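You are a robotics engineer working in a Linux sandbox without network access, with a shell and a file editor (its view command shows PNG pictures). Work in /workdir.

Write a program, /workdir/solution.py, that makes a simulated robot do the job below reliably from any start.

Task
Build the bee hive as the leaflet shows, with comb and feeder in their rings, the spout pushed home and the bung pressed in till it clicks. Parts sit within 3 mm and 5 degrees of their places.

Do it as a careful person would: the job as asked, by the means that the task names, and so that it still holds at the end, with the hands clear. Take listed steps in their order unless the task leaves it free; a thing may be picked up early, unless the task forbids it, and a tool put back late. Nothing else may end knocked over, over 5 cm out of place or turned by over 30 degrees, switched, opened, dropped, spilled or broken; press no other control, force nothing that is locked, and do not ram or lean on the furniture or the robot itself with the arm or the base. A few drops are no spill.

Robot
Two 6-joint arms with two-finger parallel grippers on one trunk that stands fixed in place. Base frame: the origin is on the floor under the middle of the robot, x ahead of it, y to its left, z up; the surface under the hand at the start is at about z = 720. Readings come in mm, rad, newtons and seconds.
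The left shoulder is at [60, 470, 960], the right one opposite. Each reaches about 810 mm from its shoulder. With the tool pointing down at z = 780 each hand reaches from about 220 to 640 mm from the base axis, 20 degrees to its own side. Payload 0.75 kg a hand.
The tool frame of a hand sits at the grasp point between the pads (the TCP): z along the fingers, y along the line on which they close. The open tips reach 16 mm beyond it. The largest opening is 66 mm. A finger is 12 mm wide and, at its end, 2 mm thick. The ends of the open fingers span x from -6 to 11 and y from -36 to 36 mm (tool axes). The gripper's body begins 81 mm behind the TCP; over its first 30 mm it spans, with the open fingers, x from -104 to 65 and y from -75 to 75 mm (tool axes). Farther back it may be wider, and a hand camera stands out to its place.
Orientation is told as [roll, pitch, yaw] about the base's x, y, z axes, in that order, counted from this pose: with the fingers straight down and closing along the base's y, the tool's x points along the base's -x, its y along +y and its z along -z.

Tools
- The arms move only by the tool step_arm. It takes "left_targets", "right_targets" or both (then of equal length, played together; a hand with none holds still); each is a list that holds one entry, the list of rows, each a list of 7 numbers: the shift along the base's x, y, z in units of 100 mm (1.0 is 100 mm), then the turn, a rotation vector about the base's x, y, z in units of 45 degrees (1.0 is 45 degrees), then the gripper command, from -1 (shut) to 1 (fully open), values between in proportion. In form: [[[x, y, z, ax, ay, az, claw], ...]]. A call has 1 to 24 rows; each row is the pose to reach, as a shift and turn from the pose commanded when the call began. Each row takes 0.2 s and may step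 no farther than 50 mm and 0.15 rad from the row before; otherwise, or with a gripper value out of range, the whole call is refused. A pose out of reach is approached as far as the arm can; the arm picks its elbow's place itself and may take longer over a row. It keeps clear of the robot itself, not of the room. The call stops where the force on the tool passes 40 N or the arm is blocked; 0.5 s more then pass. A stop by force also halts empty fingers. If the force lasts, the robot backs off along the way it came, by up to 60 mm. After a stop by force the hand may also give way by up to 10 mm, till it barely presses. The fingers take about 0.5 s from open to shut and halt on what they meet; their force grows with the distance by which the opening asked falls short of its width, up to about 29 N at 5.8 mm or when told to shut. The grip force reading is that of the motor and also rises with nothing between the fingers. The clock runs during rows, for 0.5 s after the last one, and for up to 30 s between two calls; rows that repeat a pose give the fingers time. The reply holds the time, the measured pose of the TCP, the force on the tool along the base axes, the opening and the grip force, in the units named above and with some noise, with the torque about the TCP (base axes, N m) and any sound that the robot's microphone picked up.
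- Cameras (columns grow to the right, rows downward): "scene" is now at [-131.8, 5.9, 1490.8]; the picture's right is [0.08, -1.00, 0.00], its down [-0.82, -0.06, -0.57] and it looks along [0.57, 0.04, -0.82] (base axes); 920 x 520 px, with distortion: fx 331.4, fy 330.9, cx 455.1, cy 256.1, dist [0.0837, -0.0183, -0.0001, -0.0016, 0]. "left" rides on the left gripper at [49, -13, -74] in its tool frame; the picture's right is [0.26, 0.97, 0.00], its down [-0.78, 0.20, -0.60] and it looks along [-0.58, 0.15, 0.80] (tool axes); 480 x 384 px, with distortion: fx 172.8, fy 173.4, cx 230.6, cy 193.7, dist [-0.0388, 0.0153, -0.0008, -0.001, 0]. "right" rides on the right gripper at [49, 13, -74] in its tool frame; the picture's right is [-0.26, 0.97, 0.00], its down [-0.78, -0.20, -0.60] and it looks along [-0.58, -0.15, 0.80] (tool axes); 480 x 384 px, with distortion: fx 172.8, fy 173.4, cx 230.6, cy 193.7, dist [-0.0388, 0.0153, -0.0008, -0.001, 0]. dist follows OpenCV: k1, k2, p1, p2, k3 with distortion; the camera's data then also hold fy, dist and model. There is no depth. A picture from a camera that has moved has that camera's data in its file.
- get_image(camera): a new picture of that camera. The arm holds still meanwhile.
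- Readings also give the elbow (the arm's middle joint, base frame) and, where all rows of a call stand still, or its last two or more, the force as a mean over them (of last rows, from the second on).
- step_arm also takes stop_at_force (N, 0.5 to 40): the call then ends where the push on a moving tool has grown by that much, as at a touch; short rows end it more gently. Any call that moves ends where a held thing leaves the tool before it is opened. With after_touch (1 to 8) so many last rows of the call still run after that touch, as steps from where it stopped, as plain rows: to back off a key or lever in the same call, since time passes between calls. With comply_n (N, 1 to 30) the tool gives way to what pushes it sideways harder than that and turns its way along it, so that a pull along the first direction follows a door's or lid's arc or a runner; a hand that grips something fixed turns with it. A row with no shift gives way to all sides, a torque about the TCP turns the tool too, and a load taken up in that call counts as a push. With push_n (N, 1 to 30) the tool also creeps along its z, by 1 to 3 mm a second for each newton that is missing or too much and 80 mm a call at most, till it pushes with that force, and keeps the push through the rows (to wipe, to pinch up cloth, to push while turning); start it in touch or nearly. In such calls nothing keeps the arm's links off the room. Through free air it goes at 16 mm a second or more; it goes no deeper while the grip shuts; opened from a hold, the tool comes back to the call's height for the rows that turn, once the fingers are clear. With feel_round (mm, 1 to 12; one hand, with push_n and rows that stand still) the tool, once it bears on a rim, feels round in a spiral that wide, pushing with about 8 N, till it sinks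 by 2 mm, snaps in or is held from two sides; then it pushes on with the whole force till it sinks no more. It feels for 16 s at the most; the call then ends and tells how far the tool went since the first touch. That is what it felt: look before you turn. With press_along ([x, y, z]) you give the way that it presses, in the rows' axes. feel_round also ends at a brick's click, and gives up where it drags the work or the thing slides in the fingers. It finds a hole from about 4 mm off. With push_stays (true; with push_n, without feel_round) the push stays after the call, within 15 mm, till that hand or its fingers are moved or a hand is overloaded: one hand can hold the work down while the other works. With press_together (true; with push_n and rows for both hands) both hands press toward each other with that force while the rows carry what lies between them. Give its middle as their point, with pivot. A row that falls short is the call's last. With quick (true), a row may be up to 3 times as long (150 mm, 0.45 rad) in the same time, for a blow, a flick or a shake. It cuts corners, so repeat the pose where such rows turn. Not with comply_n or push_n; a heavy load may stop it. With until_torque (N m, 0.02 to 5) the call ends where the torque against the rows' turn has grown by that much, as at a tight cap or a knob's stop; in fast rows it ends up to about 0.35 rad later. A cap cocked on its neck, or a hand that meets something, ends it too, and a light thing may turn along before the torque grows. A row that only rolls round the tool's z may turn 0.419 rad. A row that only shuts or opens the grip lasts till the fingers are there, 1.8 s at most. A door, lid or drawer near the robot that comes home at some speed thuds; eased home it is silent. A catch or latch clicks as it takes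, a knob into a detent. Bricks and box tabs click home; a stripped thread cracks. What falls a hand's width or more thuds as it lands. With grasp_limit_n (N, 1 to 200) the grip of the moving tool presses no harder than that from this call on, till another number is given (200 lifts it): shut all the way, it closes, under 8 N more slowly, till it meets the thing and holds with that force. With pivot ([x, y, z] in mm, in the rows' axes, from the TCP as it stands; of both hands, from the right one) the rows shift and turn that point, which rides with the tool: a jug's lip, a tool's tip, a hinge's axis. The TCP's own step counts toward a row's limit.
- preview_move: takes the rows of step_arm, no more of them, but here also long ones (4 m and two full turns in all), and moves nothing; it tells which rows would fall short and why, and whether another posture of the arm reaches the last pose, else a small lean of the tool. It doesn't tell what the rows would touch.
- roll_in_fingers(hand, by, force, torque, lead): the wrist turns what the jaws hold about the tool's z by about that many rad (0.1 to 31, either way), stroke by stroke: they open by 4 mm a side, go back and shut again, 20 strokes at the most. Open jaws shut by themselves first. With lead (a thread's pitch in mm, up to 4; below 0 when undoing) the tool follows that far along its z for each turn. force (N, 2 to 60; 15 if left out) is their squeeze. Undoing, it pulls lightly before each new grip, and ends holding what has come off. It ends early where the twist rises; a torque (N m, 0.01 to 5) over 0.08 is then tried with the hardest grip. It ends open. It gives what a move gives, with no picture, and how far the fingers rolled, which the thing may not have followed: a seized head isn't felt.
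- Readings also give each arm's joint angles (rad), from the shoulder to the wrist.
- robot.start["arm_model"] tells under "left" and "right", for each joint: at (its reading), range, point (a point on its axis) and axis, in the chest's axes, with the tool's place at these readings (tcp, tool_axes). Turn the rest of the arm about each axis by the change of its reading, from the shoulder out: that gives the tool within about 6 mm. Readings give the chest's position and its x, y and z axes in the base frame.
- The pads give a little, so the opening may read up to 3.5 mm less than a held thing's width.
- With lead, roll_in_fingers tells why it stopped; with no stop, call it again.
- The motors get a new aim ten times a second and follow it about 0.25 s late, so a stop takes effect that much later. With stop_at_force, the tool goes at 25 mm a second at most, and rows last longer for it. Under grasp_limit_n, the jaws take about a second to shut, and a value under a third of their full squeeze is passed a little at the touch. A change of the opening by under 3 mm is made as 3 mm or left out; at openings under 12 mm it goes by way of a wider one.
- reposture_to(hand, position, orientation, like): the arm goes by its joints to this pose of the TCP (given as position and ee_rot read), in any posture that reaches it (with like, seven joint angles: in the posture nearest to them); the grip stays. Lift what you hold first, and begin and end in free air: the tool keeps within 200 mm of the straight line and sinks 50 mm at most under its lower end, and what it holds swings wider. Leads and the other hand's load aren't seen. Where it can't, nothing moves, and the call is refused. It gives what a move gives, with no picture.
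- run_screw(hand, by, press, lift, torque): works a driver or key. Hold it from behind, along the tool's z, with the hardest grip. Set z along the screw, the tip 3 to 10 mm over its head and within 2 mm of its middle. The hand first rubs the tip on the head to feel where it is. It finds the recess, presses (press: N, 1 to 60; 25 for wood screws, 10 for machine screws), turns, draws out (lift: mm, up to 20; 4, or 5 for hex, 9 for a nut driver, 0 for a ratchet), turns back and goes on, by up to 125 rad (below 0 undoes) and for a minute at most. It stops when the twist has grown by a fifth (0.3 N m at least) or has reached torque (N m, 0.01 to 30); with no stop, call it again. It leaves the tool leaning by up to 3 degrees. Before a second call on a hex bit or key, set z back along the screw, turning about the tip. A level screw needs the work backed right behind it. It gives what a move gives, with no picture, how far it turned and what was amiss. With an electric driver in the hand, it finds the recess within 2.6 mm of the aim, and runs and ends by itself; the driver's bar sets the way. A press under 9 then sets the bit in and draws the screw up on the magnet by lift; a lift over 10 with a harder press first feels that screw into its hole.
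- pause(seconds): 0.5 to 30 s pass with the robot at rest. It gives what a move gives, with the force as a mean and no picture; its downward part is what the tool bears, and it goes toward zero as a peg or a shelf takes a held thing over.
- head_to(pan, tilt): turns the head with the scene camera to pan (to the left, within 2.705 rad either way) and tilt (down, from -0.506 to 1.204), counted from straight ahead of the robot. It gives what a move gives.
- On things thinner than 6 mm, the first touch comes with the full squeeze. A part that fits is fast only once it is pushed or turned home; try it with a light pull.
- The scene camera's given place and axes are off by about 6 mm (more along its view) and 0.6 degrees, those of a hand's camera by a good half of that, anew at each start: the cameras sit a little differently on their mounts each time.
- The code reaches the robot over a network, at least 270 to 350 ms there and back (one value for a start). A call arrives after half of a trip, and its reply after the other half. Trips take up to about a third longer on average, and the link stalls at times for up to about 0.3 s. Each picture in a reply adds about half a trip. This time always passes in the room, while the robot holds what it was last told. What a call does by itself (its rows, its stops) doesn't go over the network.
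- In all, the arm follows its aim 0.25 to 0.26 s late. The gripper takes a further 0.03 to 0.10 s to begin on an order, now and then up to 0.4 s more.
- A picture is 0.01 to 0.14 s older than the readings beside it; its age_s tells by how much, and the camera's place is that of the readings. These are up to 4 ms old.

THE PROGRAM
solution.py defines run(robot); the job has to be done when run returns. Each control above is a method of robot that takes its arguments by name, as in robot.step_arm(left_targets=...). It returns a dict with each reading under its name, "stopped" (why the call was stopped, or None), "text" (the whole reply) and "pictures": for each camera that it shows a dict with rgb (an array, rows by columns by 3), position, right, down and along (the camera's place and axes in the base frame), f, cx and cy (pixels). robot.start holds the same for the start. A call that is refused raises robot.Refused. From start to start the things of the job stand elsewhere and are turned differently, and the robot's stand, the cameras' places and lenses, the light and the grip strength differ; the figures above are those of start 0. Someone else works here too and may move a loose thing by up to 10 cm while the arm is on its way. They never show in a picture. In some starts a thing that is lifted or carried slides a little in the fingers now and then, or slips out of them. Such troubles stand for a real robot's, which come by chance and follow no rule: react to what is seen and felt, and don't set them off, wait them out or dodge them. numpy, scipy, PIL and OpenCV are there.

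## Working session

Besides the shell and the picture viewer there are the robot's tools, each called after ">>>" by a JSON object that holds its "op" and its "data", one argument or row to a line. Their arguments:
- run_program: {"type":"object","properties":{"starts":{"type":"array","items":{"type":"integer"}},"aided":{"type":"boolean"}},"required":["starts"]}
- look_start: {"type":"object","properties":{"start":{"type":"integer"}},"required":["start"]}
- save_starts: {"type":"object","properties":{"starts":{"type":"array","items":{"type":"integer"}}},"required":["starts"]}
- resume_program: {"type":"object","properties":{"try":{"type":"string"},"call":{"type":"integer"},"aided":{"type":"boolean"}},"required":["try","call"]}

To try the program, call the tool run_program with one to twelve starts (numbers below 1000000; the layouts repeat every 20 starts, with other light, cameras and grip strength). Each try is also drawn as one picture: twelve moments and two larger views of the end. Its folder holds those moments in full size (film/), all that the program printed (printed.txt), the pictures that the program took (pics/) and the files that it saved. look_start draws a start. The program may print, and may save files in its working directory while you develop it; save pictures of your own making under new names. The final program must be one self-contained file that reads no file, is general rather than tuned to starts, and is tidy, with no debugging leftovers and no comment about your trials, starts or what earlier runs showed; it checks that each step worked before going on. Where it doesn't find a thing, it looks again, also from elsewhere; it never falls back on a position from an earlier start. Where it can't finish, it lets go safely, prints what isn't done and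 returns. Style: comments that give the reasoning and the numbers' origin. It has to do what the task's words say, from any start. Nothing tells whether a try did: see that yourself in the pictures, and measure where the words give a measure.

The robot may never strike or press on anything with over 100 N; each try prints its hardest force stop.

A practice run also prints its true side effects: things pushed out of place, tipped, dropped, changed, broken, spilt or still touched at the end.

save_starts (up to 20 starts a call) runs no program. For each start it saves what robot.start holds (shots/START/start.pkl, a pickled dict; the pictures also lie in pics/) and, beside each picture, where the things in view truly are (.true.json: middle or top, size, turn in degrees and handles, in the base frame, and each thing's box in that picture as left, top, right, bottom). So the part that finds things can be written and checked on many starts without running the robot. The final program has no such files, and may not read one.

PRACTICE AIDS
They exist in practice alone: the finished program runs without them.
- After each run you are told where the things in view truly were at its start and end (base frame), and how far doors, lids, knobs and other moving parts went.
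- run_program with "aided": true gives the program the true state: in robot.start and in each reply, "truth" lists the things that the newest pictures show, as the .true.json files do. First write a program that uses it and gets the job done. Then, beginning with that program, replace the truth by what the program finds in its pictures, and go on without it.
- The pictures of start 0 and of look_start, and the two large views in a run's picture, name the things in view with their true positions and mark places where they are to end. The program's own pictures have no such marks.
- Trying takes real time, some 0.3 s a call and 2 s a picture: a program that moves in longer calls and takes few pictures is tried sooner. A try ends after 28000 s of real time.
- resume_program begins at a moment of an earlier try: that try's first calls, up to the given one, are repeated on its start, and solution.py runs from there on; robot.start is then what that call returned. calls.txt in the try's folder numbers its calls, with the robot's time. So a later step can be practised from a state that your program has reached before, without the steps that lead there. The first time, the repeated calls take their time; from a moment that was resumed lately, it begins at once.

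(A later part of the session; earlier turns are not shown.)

```bash
cd /workdir; cat src/c_vision.py; cat dev/mk.py dev/wrap.py dev/x3.py dev/ed.py
```

```text
# ---------------------------------------------------------------- pictures

DIRECTIONS = 12     # edge directions are told apart in steps of 15 degrees
BORDER = 60         # px of empty margin round the evidence maps


class Picture:
    """A camera's picture and the evidence of edges and colours in it."""

    def __init__(self, camera, data):
        self.camera = camera
        self.rgb = np.asarray(data['rgb'], np.float32)
        self.size = np.array(self.rgb.shape[1::-1])
        self.K = np.array([[data['f'], 0, data['cx']], [0, data['fy'], data['cy']], [0, 0, 1]])
        self.dist = np.array(data['dist'], float)
        u, _, v = np.linalg.svd(np.array([data['right'], data['down'], data['along']]).T)
        self.told = pose(u @ v, data['position'])
        self.maps = None

    def pixels(self, points):
        """Projects points of the camera's frame; those behind it land far outside."""
        xy = points[..., :2] / np.maximum(points[..., 2:], 1e-3)
        x, y = xy[..., 0], xy[..., 1]
        r2 = np.minimum(x * x + y * y, 3)
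        k1, k2, p1, p2 = self.dist[:4]
        gain = 1 + k1 * r2 + k2 * r2 * r2
        bent = np.stack([x * gain + 2 * p1 * x * y + p2 * (r2 + 2 * x * x),
                         y * gain + 2 * p2 * x * y + p1 * (r2 + 2 * y * y)], -1)
        return bent * self.K.diagonal()[:2] + self.K[:2, 2]

    def ray(self, uv):
        xy = cv2.undistortPoints(np.reshape(uv, (1, 1, 2)).astype(float), self.K, self.dist)
        return unit(np.r_[xy.ravel(), 1])

    def within(self, uv):
        return ((uv > 3) & (uv < self.size - 4)).all(-1)

    def sample(self, uv):
        uv = uv.astype(np.float32)
        return cv2.remap(self.rgb, uv[..., 0], uv[..., 1], cv2.INTER_CUBIC,
                         borderMode=cv2.BORDER_REPLICATE)

    def shades(self):
        """Hue, saturation and brightness of each pixel, balanced on the table."""
        log = np.log(cv2.GaussianBlur(self.rgb, (0, 0), 0.6) + 10)
        tints = np.dstack([log[..., 1] - log[..., 0], log[..., 2] - log[..., 0], log.mean(2)])
        table = grid(range(300, 720, 10), range(-600, 600, 10), [TABLE_Z])
        uv = self.pixels(apply(inv(self.told), table))
        u, v = uv[self.within(uv)].astype(int).T
        offsets, cast = tints[v, u] - TABLE_TINT, np.zeros(3)
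        for _ in range(8):      # mean shift to the commonest tint near the table's
            weight = np.exp(-0.5 * (((offsets - cast) / (0.07, 0.15, 0.3)) ** 2).sum(1))
            cast = weight @ offsets / (weight.sum() + 5)
        a, b, brightness = np.moveaxis(tints - np.float32(cast), 2, 0)
        return np.degrees(np.arctan2(b, a)), np.hypot(a, b), brightness

    def prepare(self):
        """One map of 0 to 1 for each edge direction, then one for each colour."""
        log = cv2.GaussianBlur(np.log(self.rgb + 12), (0, 0), 0.9)
        gx, gy = cv2.Sobel(log, -1, 1, 0) / 8, cv2.Sobel(log, -1, 0, 1) / 8
        xx, xy, yy = (gx * gx).sum(2), (gx * gy).sum(2), (gy * gy).sum(2)
        maps = []
        for a in np.arange(DIRECTIONS) * np.pi / DIRECTIONS:
            c, s = float(np.cos(a)), float(np.sin(a))
            across = np.maximum(xx * c * c + 2 * xy * c * s + yy * s * s, 0)
            edge = np.maximum(np.sqrt(across) - 1.5 * np.sqrt(np.abs(xx + yy - across)), 0)
            maps.append(cv2.GaussianBlur(edge / (edge + 0.05), (0, 0), 0.9))
        shades = self.shades()
        for mean, scatter in COLOURS.values():
            off = sum(((shade - m) / s) ** 2 for shade, m, s in zip(shades, mean, scatter))
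            maps.append(1 / (1 + (off / 6) ** 2))
        self.maps = np.pad(np.array(maps), ((0, 0), (BORDER, BORDER), (BORDER, BORDER)))

    def edge_offsets(self, uv, normal, reach):
        """How far along each normal the likeliest edge lies, and its weight."""
        steps = np.arange(-reach - 1, reach + 1.01, 0.5)
        across = uv[:, None] + steps[:, None] * normal[:, None]
        along = (normal[:, ::-1] * (1, -1))[:, None]
        profile = sum(self.sample(across + k * along) for k in (-1, 0, 1)) / 3
        slope, steps = norm(profile[:, 2:] - profile[:, :-2]), steps[2:-2]
        before, middle, after = slope[:, :-2], slope[:, 1:-1], slope[:, 2:]
        peaks = (middle >= before) & (middle > after) & (middle > 3)    # 3: the grain
        merit = peaks * np.sqrt(middle) * np.exp(-(steps / reach) ** 2)
        best = np.arange(len(uv)), merit.argmax(1)
        a, b, c = before[best], middle[best], after[best]
        offset = steps[best[1]] + 0.25 * (a - c) / np.minimum(a - 2 * b + c, -1e-6)
        return np.where(peaks[best], offset, 0), peaks[best] * b / (b + 8)


class Sight:
    """One shape in one picture. Poses are the part's, in the camera's frame."""

    def __init__(self, picture, shape, blockers):
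        self.picture, self.shape, self.blockers = picture, shape, blockers

    def shows(self, T, points):
        seen = apply(T, points)
        return self.picture.within(self.picture.pixels(seen)) & ~self.blockers.hide(seen, 0 * Z)

    def edges(self, T):
        """The edges in view, and their share of those that the part turns to us."""
        rows = self.shape.outline(inv(T)[:3, 3])
        shown = self.shows(T, rows[:, :3])
        return rows[shown], shown.mean() if len(rows) else 0

    def project(self, T, rows):
        uv = self.picture.pixels(apply(T, rows[:, :3]))
        along = unit(self.picture.pixels(apply(T, rows[:, :3] + 0.2 * rows[:, 3:])) - uv)
        return uv, along[:, ::-1] * (-1, 1)

    def evidence(self, T, reach):
        """Mean edge and colour evidence for all shifts of up to reach px."""
        shape, picture = self.shape, self.picture
        windows = sliding_window_view(picture.maps, (2 * reach + 1,) * 2, (1, 2))

        def total(channel, uv, weight):
            u, v = (np.round(uv).astype(int) + BORDER - reach).T
            return np.tensordot(np.float32(weight), windows[channel, v, u], 1)

        rows, share = self.edges(T)
        uv, normal = self.project(T, rows)
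        direction = np.round(np.arctan2(normal[:, 1], normal[:, 0]) / np.pi * DIRECTIONS)
        # A few edges would match anything, so over half hidden counts against a pose.
        edge = total(direction.astype(int) % DIRECTIONS, uv,
                     np.full(len(uv), min(1, 2 * share) / max(len(uv), 1)))
        eye, points = inv(T)[:3, 3], shape.spots[:, :3]
        facing = (unit(eye - points) * shape.spots[:, 3:]).sum(1) - 0.15
        shown = (facing > 0) & self.shows(T, points) & ~shape.body.hide(points, eye)
        # Each colour that should show has to be there, hence the geometric mean.
        colours = []
        for index in np.unique(shape.spot_colours):
            these = shown & (shape.spot_colours == index)
            if facing[these].sum() > 1:
                colours.append(total(DIRECTIONS + index, picture.pixels(apply(T, points[these])),
                                     facing[these] / facing[these].sum()))
        return edge, np.prod(colours, 0) ** (1 / len(colours)) if colours else 0 * edge

    def match(self, T, reach):
        """The best shift of the pose across the picture, as (score, pose)."""
        edge, colour = self.evidence(T, reach)
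        score = edge * (0.1 + colour)
        v, u = np.unravel_index(score.argmax(), score.shape)
        centre = apply(T, self.shape.centre)
        there = self.picture.ray(self.picture.pixels(centre) + (u - reach, v - reach))
        return score[v, u], pose(aligning(centre, there)) @ T

    def support(self, T):
        """Edges that are found speak for a pose, edges that are missing against it."""
        return (self.evidence(T, 1)[0].max() - 0.25) * len(self.edges(T)[0])

    def hunt(self, T, doubt, reach):
        """The likeliest few poses within the doubt: random tries, ever closer round the best."""
        root, rng = np.linalg.cholesky(doubt), np.random.default_rng(0)
        centre, best = self.shape.centre, [T]
        for scale, reach in ((1, reach), (0.8, min(reach, 10)), (0.5, 5), (0.3, 3))[:2 + 2 * (reach > 8)]:
            tries = list(best)
            for seed in itertools.islice(itertools.cycle(best), 28):
                U = seed @ nudge(scale * root @ rng.standard_normal(6))
                tries.append(pose(aligning(apply(U, centre), apply(seed, centre))) @ U)
            best = [U for _, U in sorted((self.match(U, reach) for U in tries), key=first)[-4:]]
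        return best

    def fit(self, T, doubt, reaches=(4, 3, 2, 1.5, 1.5)):
        """Fits the edges, starting at T; doubt is the covariance that ties the fit to T.

        Gives the pose, the information that the edges alone hold about a twist
        of it (matrix and vector), and the share of the edges that were met.
        """
        start, tie = T, np.linalg.inv(doubt)
        for reach in reaches:
            rows, _ = self.edges(T)
            if len(rows) < 12:
                return T, np.zeros((6, 6)), np.zeros(6), 0
            points = rows[:, :3]
            uv, normal = self.project(T, rows)
            offset, strength = self.picture.edge_offsets(uv, normal, reach)
            slope = np.stack([((self.picture.pixels(apply(T, points + 0.1 * e)) - uv) * normal).sum(1)
                              for e in np.eye(3)], 1) / 0.1
            J = np.c_[slope, np.cross(points, slope)]
            J[:, 5] *= not self.shape.round
            back, x = twist(inv(T) @ start), np.zeros(6)
            for _ in range(4):
                # Neighbouring points err alike: all count as 30 points of 0.3 px.
                met = strength / (1 + ((offset - J @ x) / (0.35 * reach)) ** 2) ** 2
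                weighted = J.T * met * min(1, 30 / len(rows)) / 0.3 ** 2
                x = np.linalg.solve(weighted @ J + tie, weighted @ offset + tie @ back)
            T = T @ nudge(x)
        return T, weighted @ J, weighted @ (offset - J @ x), met.mean()


"""mk.py [last step] [run first-step] [exp.py]: builds solution.py with the dev wrapper"""
import sys,glob,pickle,base64,zlib
src=''.join(open(f).read() for f in sorted(glob.glob('/workdir/src/[a-z]_*.py')))
exp=open('/workdir/dev/'+sys.argv.pop()).read() if sys.argv[-1].endswith('.py') and len(sys.argv)>1 else ''
last=int(sys.argv[1]) if len(sys.argv)>1 else 99; first=0; state=''; call=0
if len(sys.argv)>2:
    first=int(sys.argv[3]); d=glob.glob(f'/workdir/runs/{sys.argv[2]}*')[0]
    e=[e for e in pickle.load(open(d+'/log.pkl','rb')) if e['kind']=='state' and e['step']==first][0]
    state=base64.b64encode(zlib.compress(e['state'])).decode(); call=e['n']; print('resume',d.split('/')[-1],'call',call)
open('/workdir/solution.py','w').write(src+exp+f'\nLAST={last}; FIRST={first}; CALL0={call}; STATE={state!r}\n'+open('/workdir/dev/wrap.py').read())


# ======== development wrapper
import sys, pickle, time, traceback, base64, zlib
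np.set_printoptions(precision=2, suppress=True, linewidth=200)
LOG = []; NOTE = []; CALLS = [CALL0]
def note(*a):
    NOTE.append('[%d] ' % CALLS[0] + ' '.join(('%.2f' % x) if isinstance(x, float) else str(x) for x in a))
class Tap:
    def __init__(s, r): s.r = r; s.start = r.start; s.Refused = r.Refused
    def __getattr__(s, k):
        f = getattr(s.r, k)
        def g(**kw):
            rep = f(**kw); CALLS[0] += 1
            LOG.append(dict(kind='call', n=CALLS[0], f=k, kw=kw, rep={a: b for a, b in rep.items() if a != 'pictures'}))
            if k == 'get_image': LOG[-1]['pic'] = {a: b for a, b in rep['pictures'][kw['camera']].items() if a != 'rgb'}
            for l in rep['text'].split('\n'):
                if any(w in l.lower() for w in ('sound', 'click', 'thud', 'heard', 'microph')): note('SOUND', l[:200])
            if rep.get('stopped'): note('STOPPED', rep['stopped'])
            return rep
        return g
def _spy(cls, name, after):
    f = getattr(cls, name)
    def g(self, *a, **k):
        r = f(self, *a, **k); after(self, r, *a, **k); return r
    setattr(cls, name, g)
_last = {}
_spy(Sight, 'fit', lambda s, r, *a: r[3] >= _last.get('met', 0) and _last.update(met=r[3], T=r[0], share=s.edges(r[0])[1], score=s.match(r[0], 0)[0]))
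_upd = World.update
def upd(self, measure, R, gate=np.inf):
    r, H = measure(); _last['chi'] = float(r @ np.linalg.solve(H @ self.P @ H.T + R, r)); _last['r'] = r
    return _upd(self, measure, R, gate)
World.update = upd
_trk = World.track
def trk(self, pic, name, *a):
    _last.clear(); LOG.append(dict(kind='track', n=CALLS[0], name=name, cam=pic.camera, world=pickle.dumps(self.__dict__)))
    ok = _trk(self, pic, name, *a); r = _last.get('r', np.zeros(6)); LOG[-1].update(ok=ok, T=_last.get('T'))
    note('  track', pic.camera, name, 'ok' if ok else 'FAIL', 'met %.2f sc %.2f sh %.2f chi %.0f' % (_last['met'], _last['score'], _last['share'], _last.get('chi', -1)), 'r', np.round(r[:3], 1), np.round(r[3:] / DEG, 1))
    return ok
World.track = trk
_spy(World, 'search', lambda s, r, pic, name, *a: note('  search', pic.camera, name, [(round(float(x), 2), F[:2, 3].round().tolist()) for x, F in r[:2]]))
_spy(Rig, 'settle', lambda s, r, side, T, *a, **k: note('  settle', side, r, (s.world.pose(side)[:3, 3] - T[:3, 3]).round(1)))
_spy(Rig, 'grip', lambda s, r, side, *a, **k: note('grip', side, a, s.world.opening[side], s.reply[side + '_gripper_force']))
_spy(Rig, 'press', lambda s, r, side, f: note('  press', f, s.world.pose(side)[:3, 3].round(1), s.reply.get(side + '_mean force')))
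_spy(Job, 'plan', lambda s, r, name, *a, **k: note('plan', name, r[0], 'G', r[1][:3, 3].round(), 'z', r[1][:3, 2], 'goal', r[2][:3, 3].round()))
_spy(Job, 'plan_drag', lambda s, r, *a: note('drag', r[0], 'z', r[1][:3, 2], 'to', r[2][-1][:3, 3].round(), heading(r[2][0][:3, 0]), heading(r[2][-1][:3, 0])))
_miss = miss
def miss(name, T, goal):
    r = _miss(name, T, goal); note('  miss', name, r[0].round(1), float(r[1])); return r
_drv = Rig.drive
def drv(self, side, path, *a, **k):
    e = dict(kind='drive', n=CALLS[0], side=side, q0=self.world.q[side].copy(), aim0=self.aim[side].copy(), trim=self.trim[side].copy(), path=path - self.world.error(side), held=self.held(side), free=(a[0] if a else k.get('free', True)))
    try: return _drv(self, side, path, *a, **k)
    finally: e.update(q1=self.world.q[side].copy(), aim1=self.aim[side].copy()); LOG.append(e)
Rig.drive = drv
_cmd = Rig.command
def cmd(self, side, commands, *a, **k):
    e = dict(kind='cmd', n=CALLS[0], side=side, q0=self.world.q[side].copy(), aim=self.aim[side].copy(), trim=self.trim[side].copy(), commands=np.array(commands), held=self.held(side))
    try: return _cmd(self, side, commands, *a, **k)
    finally: e['q1'] = self.world.q[side].copy(); LOG.append(e)
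Rig.command = cmd
_sb = Setback.__init__
def sb(self, *a): note('SETBACK', *a); Exception.__init__(self, *a)
Setback.__init__ = sb
_steps = Job.steps
def steps(self):
    out = []
    for i, f in enumerate(_steps(self)):
        def g(f=f, i=i):
            if i > LAST: raise KeyboardInterrupt
            LOG.append(dict(kind='state', n=CALLS[0], step=i, state=pickle.dumps({k: (v.__dict__ if k == 'world' else v) for k, v in self.__dict__.items() if k not in ('robot', 'reply')})))
            note('=== step', i, getattr(f, '__name__', None) or f.args, 't=%.0f cpu=%.0f' % (self.reply['t'], time.process_time())); return f()
        if i >= FIRST: out.append(g)
    return out
Job.steps = steps
if STATE:
    def init(self, robot):
        d = pickle.loads(zlib.decompress(base64.b64decode(STATE))); w = World(); w.__dict__ = d.pop('world'); self.__dict__.update(d); self.world = w; self.robot = robot; self.reply = robot.start
    Job.__init__ = init; Job.begin = lambda s: None
    _ov = Job.overview
    Job.overview = lambda s: _ov(s) if CALLS[0] > CALL0 else None
_run = run
def run(robot):
    t0 = time.time()
    try: _run(Tap(robot))
    except KeyboardInterrupt: pass
    except Exception: note(traceback.format_exc()[-1500:] if not isinstance(sys.exc_info()[1], Setback) else 'END ' + str(sys.exc_info()[1]))
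    open('notes.txt', 'w').write('\n'.join(NOTE) + '\n'); pickle.dump(LOG, open('log.pkl', 'wb'))
    print('real %.0f s, cpu %.0f s, calls %d' % (time.time() - t0, time.process_time(), CALLS[0]), '|', NOTE[-1][-300:])

def stack(self, name):
    world, hover = self.world, GUIDE[name] + 4
    before = 45
    side, G, goal = self.make_handy(name, alike(name, world.pose('floor') @ SEATS[name]), before)
    seat, watcher = inv(world.pose('floor')) @ goal, other_side(side)
    tool = lambda *o: self.tool_for(name, world.pose('floor') @ seat @ shift(*o))
    left = lambda: _miss(name, world.pose(name), world.pose('floor') @ seat)[0].round(1)
    self.watch(watcher, name, goal, [goal @ shift(0, 0, z) @ G for z in (hover, 0, before)])
    self.see_hive(self.picture(watcher))
    self.pick(side, name, G)
    self.travel(side, inverse(side, goal @ shift(0, 0, before) @ G))
    world.loosen(name, spread(2, 2))
    self.see(side, name); self.see(watcher, name)
    rng = np.random.default_rng(0)
    for k in range(16):
        a = rng.random() * 6.28; stray = np.array([np.cos(a), np.sin(a)]) * (0, 0, 2, 3)[k % 4]
        self.slide(side, tool(*stray, hover + 1), 4); out = [k, stray.round(1), left()]
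        self.see(watcher, name); out += [left()]
        self.slide(side, tool(*stray, 7), 2, free=False); out += ['down', left()]
        for reach in (3, 5):
            if left()[2] > 8.7:
                self.wiggle(side, tool(*stray, 6), world.pose(name)[:3, 3], goal[:3, :3], reach); out += ['wig', left()]
        if left()[2] <= 8.7:
            self.slide(side, tool(0, 0, -1), 3, free=False); out += ['in', left()]
        world.loosen(name, spread(1, 1)); world.loosen('floor', SLID); self.see(watcher, name); out += ['seen', left()]
        note('TRIAL', *out)
        self.lift(side, 35 - left()[2]); self.see(watcher, name)
    raise KeyboardInterrupt
Job.stack = stack
def sub(f,a,b,n=1):
    p='/workdir/'+(f if '/' in f else 'src/'+f); s=open(p).read(); assert s.count(a)>=1 and (n==0 or s.count(a)==n),(f,s.count(a),a[:60]); open(p,'w').write(s.replace(a,b))
def span(f,a,b,new):
    p='/workdir/'+(f if '/' in f else 'src/'+f); s=open(p).read(); i=s.index(a); j=s.index(b,i) if b else len(s); open(p,'w').write(s[:i]+new+s[j:])
```

View /workdir/start0/pics/000_scene.png

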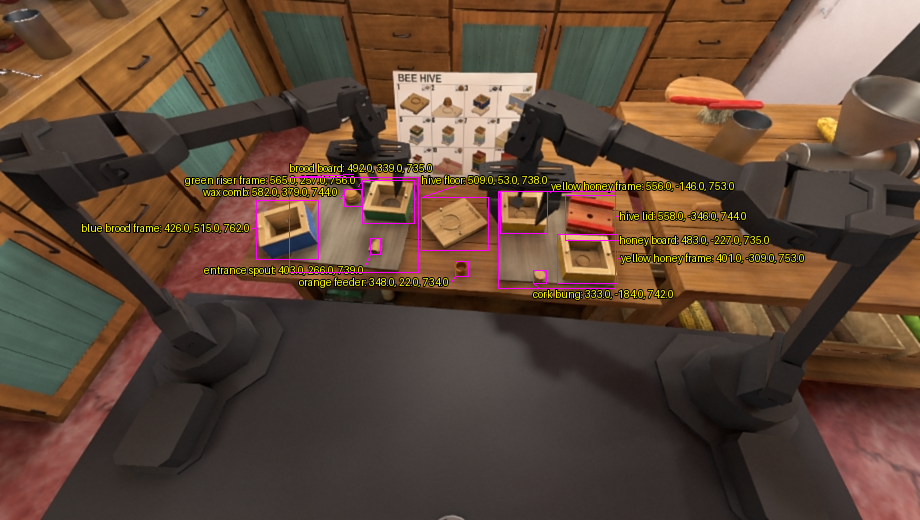

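```bash
cd /workdir; cat dev/mock.py dev/mock.sh dev/m4.py dev/rp.py; ls runs dev
```

```text
from lib import *
import built,traceback
from scipy.spatial.transform import Rotation as Rot
def layout(s):
    st,W=shot(s)
    for c in ('left','right'):
        for n,T in true_poses(json.load(open(f'/workdir/shots/{s}/pics/000_{c}.true.json'))['things']).items():
            if n not in W and 'yellow' not in n: W[n]=T
    for n in W:
        if 'frame' in n or n=='lid': W[n][2,3]=np.clip(W[n][2,3],720,728)
    return st,W
class Fake:
    class Refused(Exception): pass
    def __init__(s,st): s.start=st; s.T={h:read_pose(st,h) for h in SIDES}; s.o={h:66. for h in SIDES}; s.t=0; s.n=0; s.width=10; s.pics=0; s.low=1e9
    def rep(s):
        r=dict(stopped=None,text='click',t=s.t); s.n+=1
        for h in SIDES:
            r[h+'_position']=s.T[h][:3,3]; r[h+'_ee_rot']=Rot.from_matrix((s.T[h]@inv(DOWN))[:3,:3]).as_euler('xyz'); r[h+'_opening']=s.o[h]
            q=inverse(h,s.T[h]); r[h+'_joint angles']=np.insert(q,2,0); r[h+'_wrist_force']=r[h+'_mean force']=np.zeros(3); r[h+'_gripper_force']=0
        return r
    def head_to(s,**k): return s.rep()
    def pause(s,**k): return s.rep()
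    def step_arm(s,**k):
        for h in SIDES:
            rows=k.get(h+'_targets')
            if rows:
                A=s.T[h]; last=A; assert len(rows[0])<=24
                for r in rows[0]:
                    T=pose(rot(np.array(r[3:6])*45*DEG)@A[:3,:3],A[:3,3]+100*np.array(r[:3])); x=twist(inv(last)@T); assert norm(x[:3])<50 and norm(x[3:])<.15,x; last=T; s.t+=.2
                    assert -1<=r[6]<=1
                s.T[h]=last; o=(r[6]+1)*33; s.o[h]=s.width if o==0 else o; s.t+=.8
        return s.rep()
class Pic:
    def __init__(s,c): s.camera=c
class Si:
    def match(s,*a): return (1,None)
    def edges(s,*a): return (None,1)
def go(s,verbose=False):
    st,W=layout(s)
    if len(W)<12: print(s,'incomplete',set(SHAPES)-set(W))
    Rig.slack=lambda r,s,q:(np.zeros(6),np.full(6,1e-9)); bot=Fake(st)
    def pic(self,c): bot.pics+=1; return Pic(c)
    Rig.picture=pic; World.track=lambda *a:True; World.sight=lambda *a:Si(); World.stand=lambda *a:True
    job=Job(bot); job.world.put('scene camera',None,np.eye(4),spread(1,1))
    for n,T in W.items(): job.world.put(n,None,T,spread(1,1))
    job.world.search=lambda *a,**k:[]
    def reach(side,name,G,*a,**k):
        bot.width=46 if name=='blue frame' and job.world.parent[name] else 0 if job.world.parent[name] else grasps(name)[1]; out.append('%s:%s%d'%(name[:3] if 'yel' not in name else 'yel',side[0],np.degrees(np.arccos(-(job.world.pose(name)@G)[2,2])).round())); return Job.reach(job,side,name,G,*a,**k)
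    job.reach=reach; out=[]; t0=time.time()
    extra(job,bot)
    for i,step in enumerate(job.steps()):
        nm=getattr(step,'args',[None])[0]
        if nm in SHAPES and nm not in W: job.world.put(nm,'floor',SEATS[nm],spread(1,1)); job.built.append(nm); continue
        try: job.overview(); step()
        except Exception as e:
            out.append('FAIL %s %s'%(i,e if isinstance(e,Setback) and not verbose else traceback.format_exc()[-900:])); break
        if i==0: job.world.P*=1e-3
    print(s,'cpu %.0f sim %.0f calls %d pics %d'%(time.time()-t0,bot.t,bot.n,bot.pics),' '.join(out),flush=True)
def extra(job,bot): pass
if __name__=='__main__':
    for s in map(int,sys.argv[1:]): go(s,len(sys.argv)==2)
export OMP_NUM_THREADS=1 OPENBLAS_NUM_THREADS=1; python3 mock.py 0 1 2 3 4 5 6 7 8 9 > o1 2>&1 & sleep 1; python3 mock.py 10 11 12 13 14 15 16 17 18 19 > o2 2>&1; wait; cat o1 o2
from mock import *
import mock
def extra(job,bot):
    pl=job.plan
    def plan(name,ways,goals=(),rise=0,ignore=(),**k):
        try: return pl(name,ways,goals,rise,ignore,**k)
        except Setback:
            here=job.world.pose(name); print(name,here[:3,3],heading(here[:3,0]),[(g[:3,3].round(),round(heading(g[:3,0]))) for g in goals][:2])
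            for side in SIDES:
                ob=job.obstacles(side,[name,*ignore])
                for i,G in enumerate(ways[0]):
                    T=here@G; take=[inverse(side,T@shift(0,0,-b)) for b in (0,25,55)]; c=max(map(strain,take))
                    if c<np.inf:
                        give=[[inverse(side,g@shift(0,0,z)@G) for z in (0,rise)] for g in goals]
                        cg=[max(map(strain,g)) for g in give]
                        if min(cg,default=0)<np.inf: print(side,i,G[:3,3].round(),G[:3,2],'%.1f'%c,'room %.1f'%job.clearance(side,take,ob,min(66,ways[1]+20)),[('%.1f'%c,'%.1f'%job.clearance(side,g,ob,ways[1]+12)) for c,g in zip(cg,give) if c<np.inf][:2])
            raise
    job.plan=plan
mock.extra=extra
for s in sys.argv[1:]: go(int(s))
"""rp.py run n[:name] ... : replays tracks; red = prior, green = result"""
from lib import *
R=Run(sys.argv[1]); full='-f' in sys.argv; tiles=[]
for a in [a for a in sys.argv[2:] if a!='-f']:
    n,_,nm=a.partition(':'); p=R.pic(int(n))
    for e in R.tracks:
        if e['n']==int(n) and nm in e['name']:
            w=R.world(e); name=e['name']; cam=p.camera+' camera'; T0=w.relative(cam,name)[0]; ok=w.track(p,name); T=w.relative(cam,name)[0]; si=w.sight(p,name)
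            if not ok and e['T'] is not None: T=e['T']
            pts=p.pixels(apply(T,SHAPES[name].skin)); pts=pts[p.within(pts)]
            if len(pts)==0: continue
            c=(pts.min(0)+pts.max(0))/2; h=max((pts.max(0)-pts.min(0)).max()*.6,25); size=480
            if full: c=p.size/2; h=p.size[0]/2; size=720
            k=size/2/h; M=np.array([[k,0,size/2-c[0]*k],[0,k,size/2-c[1]*k]])
            im=cv2.warpAffine(p.rgb[:,:,::-1].astype(np.uint8),M,(size,size),flags=cv2.INTER_CUBIC)
            for TT,col in ((T0,(0,0,255)),(T,(0,255,0))):
                for u in p.pixels(apply(TT,si.edges(TT)[0][:,:3])): cv2.circle(im,tuple(int(round(x*8)) for x in M@np.r_[u,1]),9,col,-1,cv2.LINE_AA,3)
            cv2.putText(im,f'{n} {p.camera} {name} {ok}',(4,16),0,.5,(255,255,255),1); tiles.append(im)
k=2 if full else 3
while len(tiles)%k and len(tiles)>k: tiles.append(tiles[0]*0)
cv2.imwrite('/workdir/dev/v.png',np.vstack([np.hstack(tiles[i:i+k]) for i in range(0,len(tiles),k)]))
dev:
bot.py
built.py
c1.py
c2.py
c2.sh
cal007.pkl
d1.py
d10.py
d2.py
d3.py
d4.py
d5.py
d6.py
d7.py
d8.py
d9.py
e1.py
e1_005_start3.pkl
e1_005_start7.pkl
e2.py
e3.py
ed.py
f1.py
f2.py
f3.py
f4.py
fs.py
g1.pkl
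g1.py
g2.pkl
g2.py
g3.py
g4.py
g5.py
g6.py
g7.py
i1
i2
kin.py
lag.pkl
lib.py
m0.png
m1.py
m12.png
m16.png
m2.py
m3.py
m4.png
m4.py
m8.png
mk.py
mock.py
mock.sh
mont.py
o1
o2
p2.py
p3.py
p4.py
p5.py
p6.py
plot.py
probe_lib.py
rp.py
show.py
t.py
v.png
v2.png
vis0.py
wrap.py
x1.py
x2.py
x3.py

runs:
002_start1
003_start0
004_start0
005_start3
005_start7
006_start3
006_start8
007_start7
008_start7
009_start7
010_start7
011_start7
012_start7
013_start12
013_start3
013_start7
014_start7
015_start7
016_start3
016_start7
017_start3
017_start7
018_start3
019_start7
```

```bash
cd /workdir/dev; cat > t.py <<'EOF'
from ed import *
span('g_job.py','    def stack(self, name):','    def look_over(','''    def stack(self, name):
        """Takes a part and puts it into its ring, onto its pegs or into its hole."""
        world, guide = self.world, GUIDE[name]
        before = {'blue frame': 45, 'feeder': 55}.get(name, guide + 19)     # clear of comb and walls
        side, G, goal = self.make_handy(name, alike(name, world.pose('floor') @ SEATS[name]), before)
        seat, watcher = inv(world.pose('floor')) @ goal, other_side(side)

        def tool(depth):
            return self.tool_for(name, world.pose('floor') @ seat @ shift(0, 0, depth))

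        def to_go():
            return miss(name, world.pose(name), world.pose('floor') @ seat)[0]

        self.park(watcher)
        self.pick(side, name, G)
        self.watch(watcher, name, goal, [goal @ shift(0, 0, z) @ G for z in (0, guide, before)])
        world.loosen('floor', SLID)
        if not self.see_hive(self.picture(watcher)):
            raise Setback('the hive is not where it was')
        self.travel(side, inverse(side, world.pose('floor') @ seat @ shift(0, 0, before) @ G))
        world.loosen(name, spread(2, 2))
        if not self.see(side, name) | self.see(watcher, name):
            raise Setback(f'the {name} is not to be seen in the hand')
        for _ in range(6):
            self.slide(side, tool(guide + 5), 4)
            self.see(watcher, name)
            # Only 4 mm in at first: if the part stands on its guide, that presses but lightly.
            self.slide(side, tool(guide - 4), 2, free=False)
            for reach in (3, 5):
                if to_go()[2] > guide - 2.3:
                    self.wiggle(side, tool(guide - 5), world.pose(name)[:3, 3], goal[:3, :3], reach)
            if to_go()[2] < guide - 2.3:
                self.slide(side, tool(-1), 3, free=False)
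            world.loosen(name, spread(1.5, 1.5))
            world.loosen('floor', spread((4, 4, 0), (0, 0, 2)) if name == 'spout' else SLID)
            seen = self.see(watcher, name)
            offset = to_go()
            if seen and offset[2] < max(0.6 * guide, 2.5) and norm(offset[:2]) < 3:
                break
            self.slide(side, shift(*goal[:3, 2] * (guide + 12 - offset[2])) @ world.pose(side))
            self.see(side, name)
            self.see(watcher, name)
        else:
            raise Setback(f'the {name} does not go into its place')
        self.let_go(side, name, 'floor', before + 5)
        self.look_over(name, (side, watcher))

''')
sub('g_job.py','''        """Fits the hive and a part on it or on its way there; tells whether both showed."""
        picture = self.picture(side)
        return self.see_hive(picture) & self.world.track(picture, name)''','''        """Fits the hive and a part on it or on its way there; tells whether the part showed."""
        picture = self.picture(side)
        self.see_hive(picture)
        return self.world.track(picture, name)''')
span('g_job.py','# A part that doesn\'t go in','LEANS = ','')
sub('g_job.py',"'bung': (23, 27.6)","'bung': (25, 27.6)")
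EOF
python3 t.py; python3 m4.py 7 | head -20
```

```text
7 cpu 5 sim 133 calls 42 pics 21 flo:r20 flo:r10 com:l20 FAIL 3 Traceback (most recent call last):
  File "/workdir/dev/mock.py", line 54, in go
    try: job.overview(); step()
                         ~~~~^^
  File "/workdir/dev/built.py", line 1815, in place
    self.stack(name)
    ~~~~~~~~~~^^^^^^
  File "/workdir/dev/built.py", line 1701, in stack
    if not self.see_hive(self.picture(watcher)):
           ~~~~~~~~~~~~~^^^^^^^^^^^^^^^^^^^^^^^
  File "/workdir/dev/built.py", line 1447, in see_hive
    if len(world.sight(picture, name).edges(T)[0]) > 20:
       ~~~^^^^^^^^^^^^^^^^^^^^^^^^^^^^^^^^^^^^^^^^
TypeError: object of type 'NoneType' has no len()
```

```bash
cd /workdir/dev; sed -i 's/def edges(s,\*a): return (None,1)/def edges(s,*a): return ([0]*30,1)/' mock.py; python3 m4.py 7 | head -20
```

```text
7 cpu 20 sim 508 calls 183 pics 105 flo:r20 flo:r10 com:l20 blu:l20 spo:l0 spo:l10 blu:l10 gre:l20 yel:r10 yel:r0 fee:r10 lid:r10 bun:r20 bun:r20
```

```bash
cd /workdir/dev; python3 mk.py 11 017_start7 4
```

```text
resume 017_start7 call 97
```

>>> {"op": "resume_program", "data": {
  "try": "017_start7",
  "call": 97,
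  "aided": true
}}

```text
start 7: the program ran to its end; ended at 496 s after 136 calls; force stops 0; side effects: none; picture: runs/020_start7/film.png
truly, at the start (base frame, mm): hive floor middle [507.0, -41.0, 738.0], turned 29.0 degrees; wax comb middle [603.0, 289.0, 744.0], turned 19.0 degrees; blue brood frame middle [395.0, 275.0, 763.0], turned -60.0 degrees; entrance spout middle [414.0, 150.0, 739.0], turned -87.0 degrees; green riser frame middle [576.0, 154.0, 756.0], turned -87.0 degrees; yellow honey frame middle [570.0, -235.0, 753.0], turned -90.0 degrees; yellow honey frame middle [412.0, -395.0, 753.0], turned -90.0 degrees; orange feeder middle [345.0, -194.0, 742.0], turned 92.0 degrees; hive lid middle [570.0, -395.0, 744.0], turned -90.0 degrees; cork bung middle [310.0, -392.0, 734.0], turned -150.0 degrees; honey board middle [495.0, -315.0, 735.0], turned -90.0 degrees; brood board middle [497.0, 230.0, 735.0], turned -87.0 degrees
truly, at the end (base frame, mm): hive floor middle [465.0, 120.0, 738.0], turned -102.0 degrees; wax comb middle [481.0, 115.0, 762.0], turned 18.0 degrees; blue brood frame middle [480.0, 117.0, 781.0], turned -102.0 degrees; entrance spout middle [342.0, 138.0, 731.0], turned -82.0 degrees; green riser frame middle [550.0, 235.0, 756.0], turned -104.0 degrees; yellow honey frame middle [572.0, -243.0, 753.0], turned -89.0 degrees; yellow honey frame middle [416.0, -405.0, 753.0], turned -89.0 degrees; orange feeder middle [346.0, -205.0, 742.0], turned 92.0 degrees; hive lid middle [574.0, -403.0, 744.0], turned -89.0 degrees; cork bung middle [310.0, -392.0, 734.0], turned -150.0 degrees; brood board middle [497.0, 331.0, 735.0], turned -104.0 degrees; corn mill crank middle [510.0, -729.0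, 905.0], turned to -0.0 degrees (shut 0.0, open 360.0); little coffee sack middle [462.0, 208.0, 363.0], turned -90.0 degrees; honey board middle [498.0, -325.0, 735.0], turned -89.0 degrees
truly, parts that move: corn mill crank turns from 0 (shut) to 360 (open) degrees: -0 at the start, -0 to -0 on the way, -0 at the end
the spout does not go into its place
the spout is not where it was
no way to grasp the spout
real 297 s, cpu 19 s, calls 233 | [233] SETBACK no way to grasp the spout
```

```bash
cd /workdir; grep -v " scene " $(ls -d runs/* | tail -1)/notes.txt | cut -c1-170 | head -150
```

```text
[97] === step 4 ('blue frame',) t=231 cpu=0
[97] plan blue frame left G [54.  0. 50.] z [ 0.    0.34 -0.94] goal [417. -43. 746.]
[99]   track left blue frame ok met 0.60 sc 0.55 sh 0.76 chi 1 r [-0.4 -0.1 -0.4] [-0.   0.2  0.1]
[101]   settle left True [ 0.1 -0.5 -1.3]
[102]   settle left True [1.  0.2 0.1]
[103] grip left (0, 200) 17.50 33.00
[106]   track right floor ok met 0.62 sc 0.68 sh 0.89 chi 1 r [-0.3 -0.9 -0.7] [-0.3  0.1  0.2]
[108]   track left floor ok met 0.48 sc 0.04 sh 0.10 chi 3 r [-1.2  0.3 -1.4] [ 0.1  0.4 -0.1]
[108]   track left blue frame ok met 0.52 sc 0.24 sh 0.51 chi 0 r [ 0.5  0.4 -0.2] [ 0.  -0.3  0. ]
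[109]   track right floor ok met 0.52 sc 0.22 sh 0.43 chi 3 r [-0.3  1.1  1.2] [-0.3 -0.1  0.3]
[109]   track right blue frame ok met 0.60 sc 0.68 sh 0.70 chi 5 r [-0.2  0.2 -1.5] [-0.5  0.  -0.5]
[111]   track right floor ok met 0.70 sc 0.04 sh 0.22 chi 3 r [ 0.6 -0.6 -0.5] [-0.5 -0.4  0.5]
[111]   track right blue frame ok met 0.71 sc 0.60 sh 0.82 chi 6 r [ 0.2  1.3 -0.6] [-0.   0.3  0.2]
[112]   miss blue frame [-0.3  1.3 10.7] 0.23
[113]   miss blue frame [ 0.8 -1.3  2.5] 0.46
[113]   miss blue frame [ 0.8 -1.3  2.5] 0.46
[115]   track right floor ok met 0.71 sc 0.02 sh 0.17 chi 7 r [ 0.1 -1.6 -2.6] [ 0.2  2.2 -0.8]
[115]   track right blue frame ok met 0.65 sc 0.64 sh 0.84 chi 2 r [ 0.  -1.2  1. ] [-1.6  0.5  0.5]
[115]   miss blue frame [0.6 0.5 2. ] 1.33
[116] grip left (30.0,) 30.40 0.00
[118]   track left floor ok met 0.53 sc 0.13 sh 0.30 chi 13 r [ 2.3 -0.8  2.3] [-0.4 -1.1  0.4]
[118]   track left blue frame ok met 0.59 sc 0.48 sh 0.67 chi 11 r [ 0.6 -3.5 -3.4] [ 0.5 -0.4 -0.1]
[119]   track right floor FAIL met 0.28 sc 0.02 sh 0.16 chi -1 r [0. 0. 0.] [0. 0. 0.]
[119]   track right blue frame ok met 0.66 sc 0.62 sh 0.96 chi 0 r [ 0.   0.3 -0.2] [-0.1  0.2 -0.1]
[119]   miss blue frame [-0.4  0.6  0.4] 0.29
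[122] === step 5 ('spout',) t=286 cpu=4
[122] plan spout left G [17.  0. 27.] z [-1.  0. -0.] goal [438. 151. 739.]
[124]   track left spout ok met 0.56 sc 0.41 sh 1.00 chi 2 r [-1.8 -0.  -2. ] [ 0.9 -0.   1.2]
[127]   settle left True [-0.1 -0.3 -1.3]
[129] grip left (0, 10) 20.60 9.00
[131] grip left (34,) 33.60 0.00
[132] plan spout left G [ 9.  0. 35.] z [-0.98  0.   -0.17] goal [387.  -6. 769.]
[134]   track left spout ok met 0.54 sc 0.47 sh 1.00 chi 2 r [-2.3 -0.3 -2.9] [0.3 0.6 0.2]
[135]   settle left True [ 0.6 -0.7  0.1]
[136]   settle left True [-0.6 -0.9 -0.4]
[137] grip left (0, 200) 20.60 33.20
[140]   track right blue frame ok met 0.77 sc 0.62 sh 0.77 chi 0 r [0.1 0.3 0.4] [-0.   0.1 -0. ]
[140]   track right floor FAIL met 0.84 sc 0.01 sh 0.05 chi -1 r [0. 0. 0.] [0. 0. 0.]
[142]   track left blue frame ok met 0.59 sc 0.03 sh 0.26 chi 1 r [ 2.9 -0.2  0.2] [ 0.1 -0.6 -2.3]
[142]   track left spout ok met 0.56 sc 0.34 sh 0.65 chi 0 r [ 0.4  0.4 -0.8] [ 1.3 -0.  -0.6]
[143]   track right blue frame ok met 0.72 sc 0.62 sh 0.76 chi 0 r [-0.1  0.1  0.2] [-0.1  0.1  0. ]
[143]   track right floor FAIL met 0.85 sc 0.01 sh 0.05 chi -1 r [0. 0. 0.] [0. 0. 0.]
[143]   track right spout FAIL met 0.00 sc 0.00 sh 0.00 chi -1 r [0. 0. 0.] [0. 0. 0.]
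[145]   track right blue frame ok met 0.72 sc 0.64 sh 0.76 chi 1 r [-0.1  0.3 -0. ] [-0.1  0.  -0. ]
[145]   track right floor ok met 0.84 sc 0.01 sh 0.09 chi 25 r [ 1.   0.6 -1.2] [ 1.6 -0.2  0.1]
[145]   track right spout FAIL met 0.00 sc 0.00 sh 0.00 chi -1 r [0. 0. 0.] [0. 0. 0.]
[146]   miss spout [-1.4  0.4 13.3] 0.40
[146]   miss spout [-1.4  0.4 13.3] 0.40
[146]   miss spout [-1.4  0.4 13.3] 0.40
[148]   track right blue frame ok met 0.70 sc 0.45 sh 0.77 chi 12 r [ 0.6 13.4 -0.1] [-0.1  0.1  0.5]
[148]   track right floor ok met 0.68 sc 0.02 sh 0.08 chi 2 r [-0.8 -0.6 -1.1] [ 0.1  1.2 -0.4]
[148]   track right spout FAIL met 0.00 sc 0.00 sh 0.00 chi -1 r [0. 0. 0.] [0. 0. 0.]
[148]   miss spout [-2.5  1.1 13.7] 0.98
[150]   track left blue frame FAIL met 0.19 sc 0.01 sh 0.21 chi -1 r [0. 0. 0.] [0. 0. 0.]
[150]   track left spout ok met 0.59 sc 0.26 sh 0.65 chi 2 r [ 1.7 -0.5 -0. ] [-0.5 -2.5 -3.1]
[151]   track right blue frame FAIL met 0.32 sc 0.15 sh 0.76 chi -1 r [0. 0. 0.] [0. 0. 0.]
[151]   track right floor FAIL met 0.11 sc 0.00 sh 0.09 chi -1 r [0. 0. 0.] [0. 0. 0.]
[151]   track right spout FAIL met 0.00 sc 0.00 sh 0.00 chi -1 r [0. 0. 0.] [0. 0. 0.]
[153]   track right blue frame FAIL met 0.33 sc 0.19 sh 0.76 chi -1 r [0. 0. 0.] [0. 0. 0.]
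[153]   track right floor FAIL met 0.09 sc 0.00 sh 0.09 chi -1 r [0. 0. 0.] [0. 0. 0.]
[153]   track right spout FAIL met 0.00 sc 0.00 sh 0.00 chi -1 r [0. 0. 0.] [0. 0. 0.]
[154]   miss spout [-1.9 -0.1 14.4] 0.49
[155]   miss spout [-1.4 -1.9 10.1] 0.25
[155]   miss spout [-1.4 -1.9 10.1] 0.25
[157]   track right blue frame ok met 0.66 sc 0.30 sh 0.69 chi 10 r [ 2.4 12.5  0.1] [-0.  -0.   0.7]
[157]   track right spout FAIL met 0.00 sc 0.00 sh 0.00 chi -1 r [0. 0. 0.] [0. 0. 0.]
[157]   miss spout [-2.8  1.4 13. ] 1.09
[159]   track left blue frame FAIL met 0.20 sc 0.01 sh 0.22 chi -1 r [0. 0. 0.] [0. 0. 0.]
[159]   track left spout ok met 0.58 sc 0.32 sh 0.66 chi 3 r [ 2.2 -0.2  0.3] [-0.5 -3.5  0.2]
[160]   track right blue frame FAIL met 0.32 sc 0.16 sh 0.69 chi -1 r [0. 0. 0.] [0. 0. 0.]
[160]   track right spout FAIL met 0.00 sc 0.00 sh 0.00 chi -1 r [0. 0. 0.] [0. 0. 0.]
[162]   track right blue frame FAIL met 0.34 sc 0.15 sh 0.69 chi -1 r [0. 0. 0.] [0. 0. 0.]
[162]   track right spout FAIL met 0.00 sc 0.00 sh 0.00 chi -1 r [0. 0. 0.] [0. 0. 0.]
[163]   miss spout [-2.6  0.7 14. ] 0.63
[164]   miss spout [ 2.6 -2.1 10. ] 0.25
[164]   miss spout [ 2.6 -2.1 10. ] 0.25
[166]   track right blue frame ok met 0.65 sc 0.36 sh 0.67 chi 8 r [ 0.9 10.3 -0.2] [-0.1  0.   1.6]
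[166]   track right spout FAIL met 0.00 sc 0.00 sh 0.00 chi -1 r [0. 0. 0.] [0. 0. 0.]
[166]   miss spout [-2.2  1.  12.5] 2.14
[168]   track left blue frame FAIL met 0.18 sc 0.01 sh 0.17 chi -1 r [0. 0. 0.] [0. 0. 0.]
[168]   track left spout ok met 0.55 sc 0.33 sh 0.66 chi 3 r [ 2.2 -0.4  0.8] [-0.5 -2.8 -3.2]
[169]   track right blue frame FAIL met 0.31 sc 0.12 sh 0.64 chi -1 r [0. 0. 0.] [0. 0. 0.]
[169]   track right spout FAIL met 0.00 sc 0.00 sh 0.00 chi -1 r [0. 0. 0.] [0. 0. 0.]
[171]   track right blue frame FAIL met 0.31 sc 0.12 sh 0.64 chi -1 r [0. 0. 0.] [0. 0. 0.]
[171]   track right spout FAIL met 0.00 sc 0.00 sh 0.00 chi -1 r [0. 0. 0.] [0. 0. 0.]
[172]   miss spout [-3.2  1.6 14.8] 0.85
[173]   miss spout [-1.4  4.8  9.5] 0.69
[173]   miss spout [-1.4  4.8  9.5] 0.69
[175]   track right blue frame ok met 0.60 sc 0.23 sh 0.59 chi 9 r [-3.7 11.  -0.2] [-0.1  0.  -0.6]
[175]   track right spout FAIL met 0.00 sc 0.00 sh 0.00 chi -1 r [0. 0. 0.] [0. 0. 0.]
[175]   miss spout [-3.1  1.3 12.5] 1.64
[177]   track left blue frame FAIL met 0.11 sc 0.00 sh 0.15 chi -1 r [0. 0. 0.] [0. 0. 0.]
[177]   track left spout ok met 0.51 sc 0.39 sh 0.66 chi 3 r [ 0.3  1.  -0.5] [ 1.  -3.2 -9.4]
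[178]   track right blue frame FAIL met 0.27 sc 0.09 sh 0.55 chi -1 r [0. 0. 0.] [0. 0. 0.]
[178]   track right spout FAIL met 0.00 sc 0.00 sh 0.00 chi -1 r [0. 0. 0.] [0. 0. 0.]
[180]   track right blue frame FAIL met 0.31 sc 0.09 sh 0.54 chi -1 r [0. 0. 0.] [0. 0. 0.]
[180]   track right spout FAIL met 0.00 sc 0.00 sh 0.00 chi -1 r [0. 0. 0.] [0. 0. 0.]
[181]   miss spout [-3.7  3.8 14.1] 0.86
[182]   miss spout [-2.4  3.8 10.7] 0.43
[182]   miss spout [-2.4  3.8 10.7] 0.43
[184]   track right blue frame ok met 0.58 sc 0.23 sh 0.49 chi 4 r [-1.   7.5 -0. ] [ 0.1  0.1 -1.5]
[184]   track right spout FAIL met 0.00 sc 0.00 sh 0.00 chi -1 r [0. 0. 0.] [0. 0. 0.]
[184]   miss spout [-4.5  1.9 11. ] 2.27
[186]   track left blue frame FAIL met 0.13 sc 0.01 sh 0.16 chi -1 r [0. 0. 0.] [0. 0. 0.]
[186]   track left spout ok met 0.46 sc 0.32 sh 0.66 chi 4 r [ 2.9 -0.1  0.6] [ 0.3 -3.6 -0.9]
[187]   track right blue frame FAIL met 0.32 sc 0.10 sh 0.47 chi -1 r [0. 0. 0.] [0. 0. 0.]
[187]   track right spout FAIL met 0.00 sc 0.00 sh 0.00 chi -1 r [0. 0. 0.] [0. 0. 0.]
[189]   track right blue frame FAIL met 0.26 sc 0.10 sh 0.48 chi -1 r [0. 0. 0.] [0. 0. 0.]
[189]   track right spout FAIL met 0.00 sc 0.00 sh 0.00 chi -1 r [0. 0. 0.] [0. 0. 0.]
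[190]   miss spout [-3.5  3.6 14.1] 0.74
[191]   miss spout [-5.1  2.4 11.3] 0.58
[191]   miss spout [-5.1  2.4 11.3] 0.58
[193]   track right blue frame ok met 0.59 sc 0.25 sh 0.47 chi 5 r [ 2.9  7.  -0. ] [-0.   0.2 -2.3]
[193]   track right spout FAIL met 0.00 sc 0.00 sh 0.00 chi -1 r [0. 0. 0.] [0. 0. 0.]
[193]   miss spout [-5.9  2.  10.3] 2.78
[195]   track left blue frame FAIL met 0.06 sc 0.01 sh 0.15 chi -1 r [0. 0. 0.] [0. 0. 0.]
[195]   track left spout ok met 0.39 sc 0.13 sh 0.69 chi 6 r [-1.  -0.4 -1.5] [-0.9 -5.2  2.4]
[196]   track right blue frame FAIL met 0.34 sc 0.14 sh 0.45 chi -1 r [0. 0. 0.] [0. 0. 0.]
[196]   track right spout FAIL met 0.00 sc 0.00 sh 0.00 chi -1 r [0. 0. 0.] [0. 0. 0.]
[196] SETBACK the spout does not go into its place
[199]   track left spout ok met 0.52 sc 0.25 sh 0.66 chi 2 r [ 3.6 -0.8  1.5] [-0.9 -0.2  0. ]
[202] grip left (34,) 33.90 0.10
[206] === step 5 ('spout',) t=442 cpu=16
[206] plan spout left G [17.  0. 27.] z [-1.  0. -0.] goal [424. 139. 754.]
[208]   track left spout ok met 0.51 sc 0.37 sh 1.00 chi 3 r [ 3.2 -1.2  2.3] [-3.5 -0.1  0. ]
[212]   settle left False [ 0.7  0.2 -0.9]
[214] grip left (0, 10) 20.60 8.60
[216] grip left (34,) 33.60 0.00
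[217] plan spout left G [ 9.  0. 35.] z [-0.98  0.   -0.17] goal [424. -55. 769.]
[219]   track left spout FAIL met 0.18 sc 0.08 sh 1.00 chi -1 r [0. 0. 0.] [0. 0. 0.]
[219]   search left spout [(0.38, [330.0, 138.0]), (0.27, [330.0, 138.0])]
[219]   track left spout ok met 0.56 sc 0.45 sh 1.00 chi 1 r [-3.7  0.6  0.5] [2.6 0.2 0. ]
[219] SETBACK the spout is not where it was
[221] === step 5 ('spout',) t=472 cpu=18
[223]   track left spout ok met 0.47 sc 0.42 sh 1.00 chi 1 r [-0.8  0.1 -0.7] [ 0.6 -0.1 -0. ]
[223] plan spout left G [17.  0. 33.] z [-0.94 -0.   -0.34] goal [308. 136. 731.]
[225]   track left spout ok met 0.66 sc 0.64 sh 1.00 chi 4 r [-2.  -0.4  0.2] [0.2 3.7 2.9]
[228]   settle left True [-0.7  0.2 -2.3]
[230] grip left (0, 10) 20.60 8.80
[232] grip left (34,) 33.60 0.00
[233] SETBACK no way to grasp the spout
[233] SETBACK no way to grasp the spout
[233] SETBACK no way to grasp the spout
[233] SETBACK no way to grasp the spout
```

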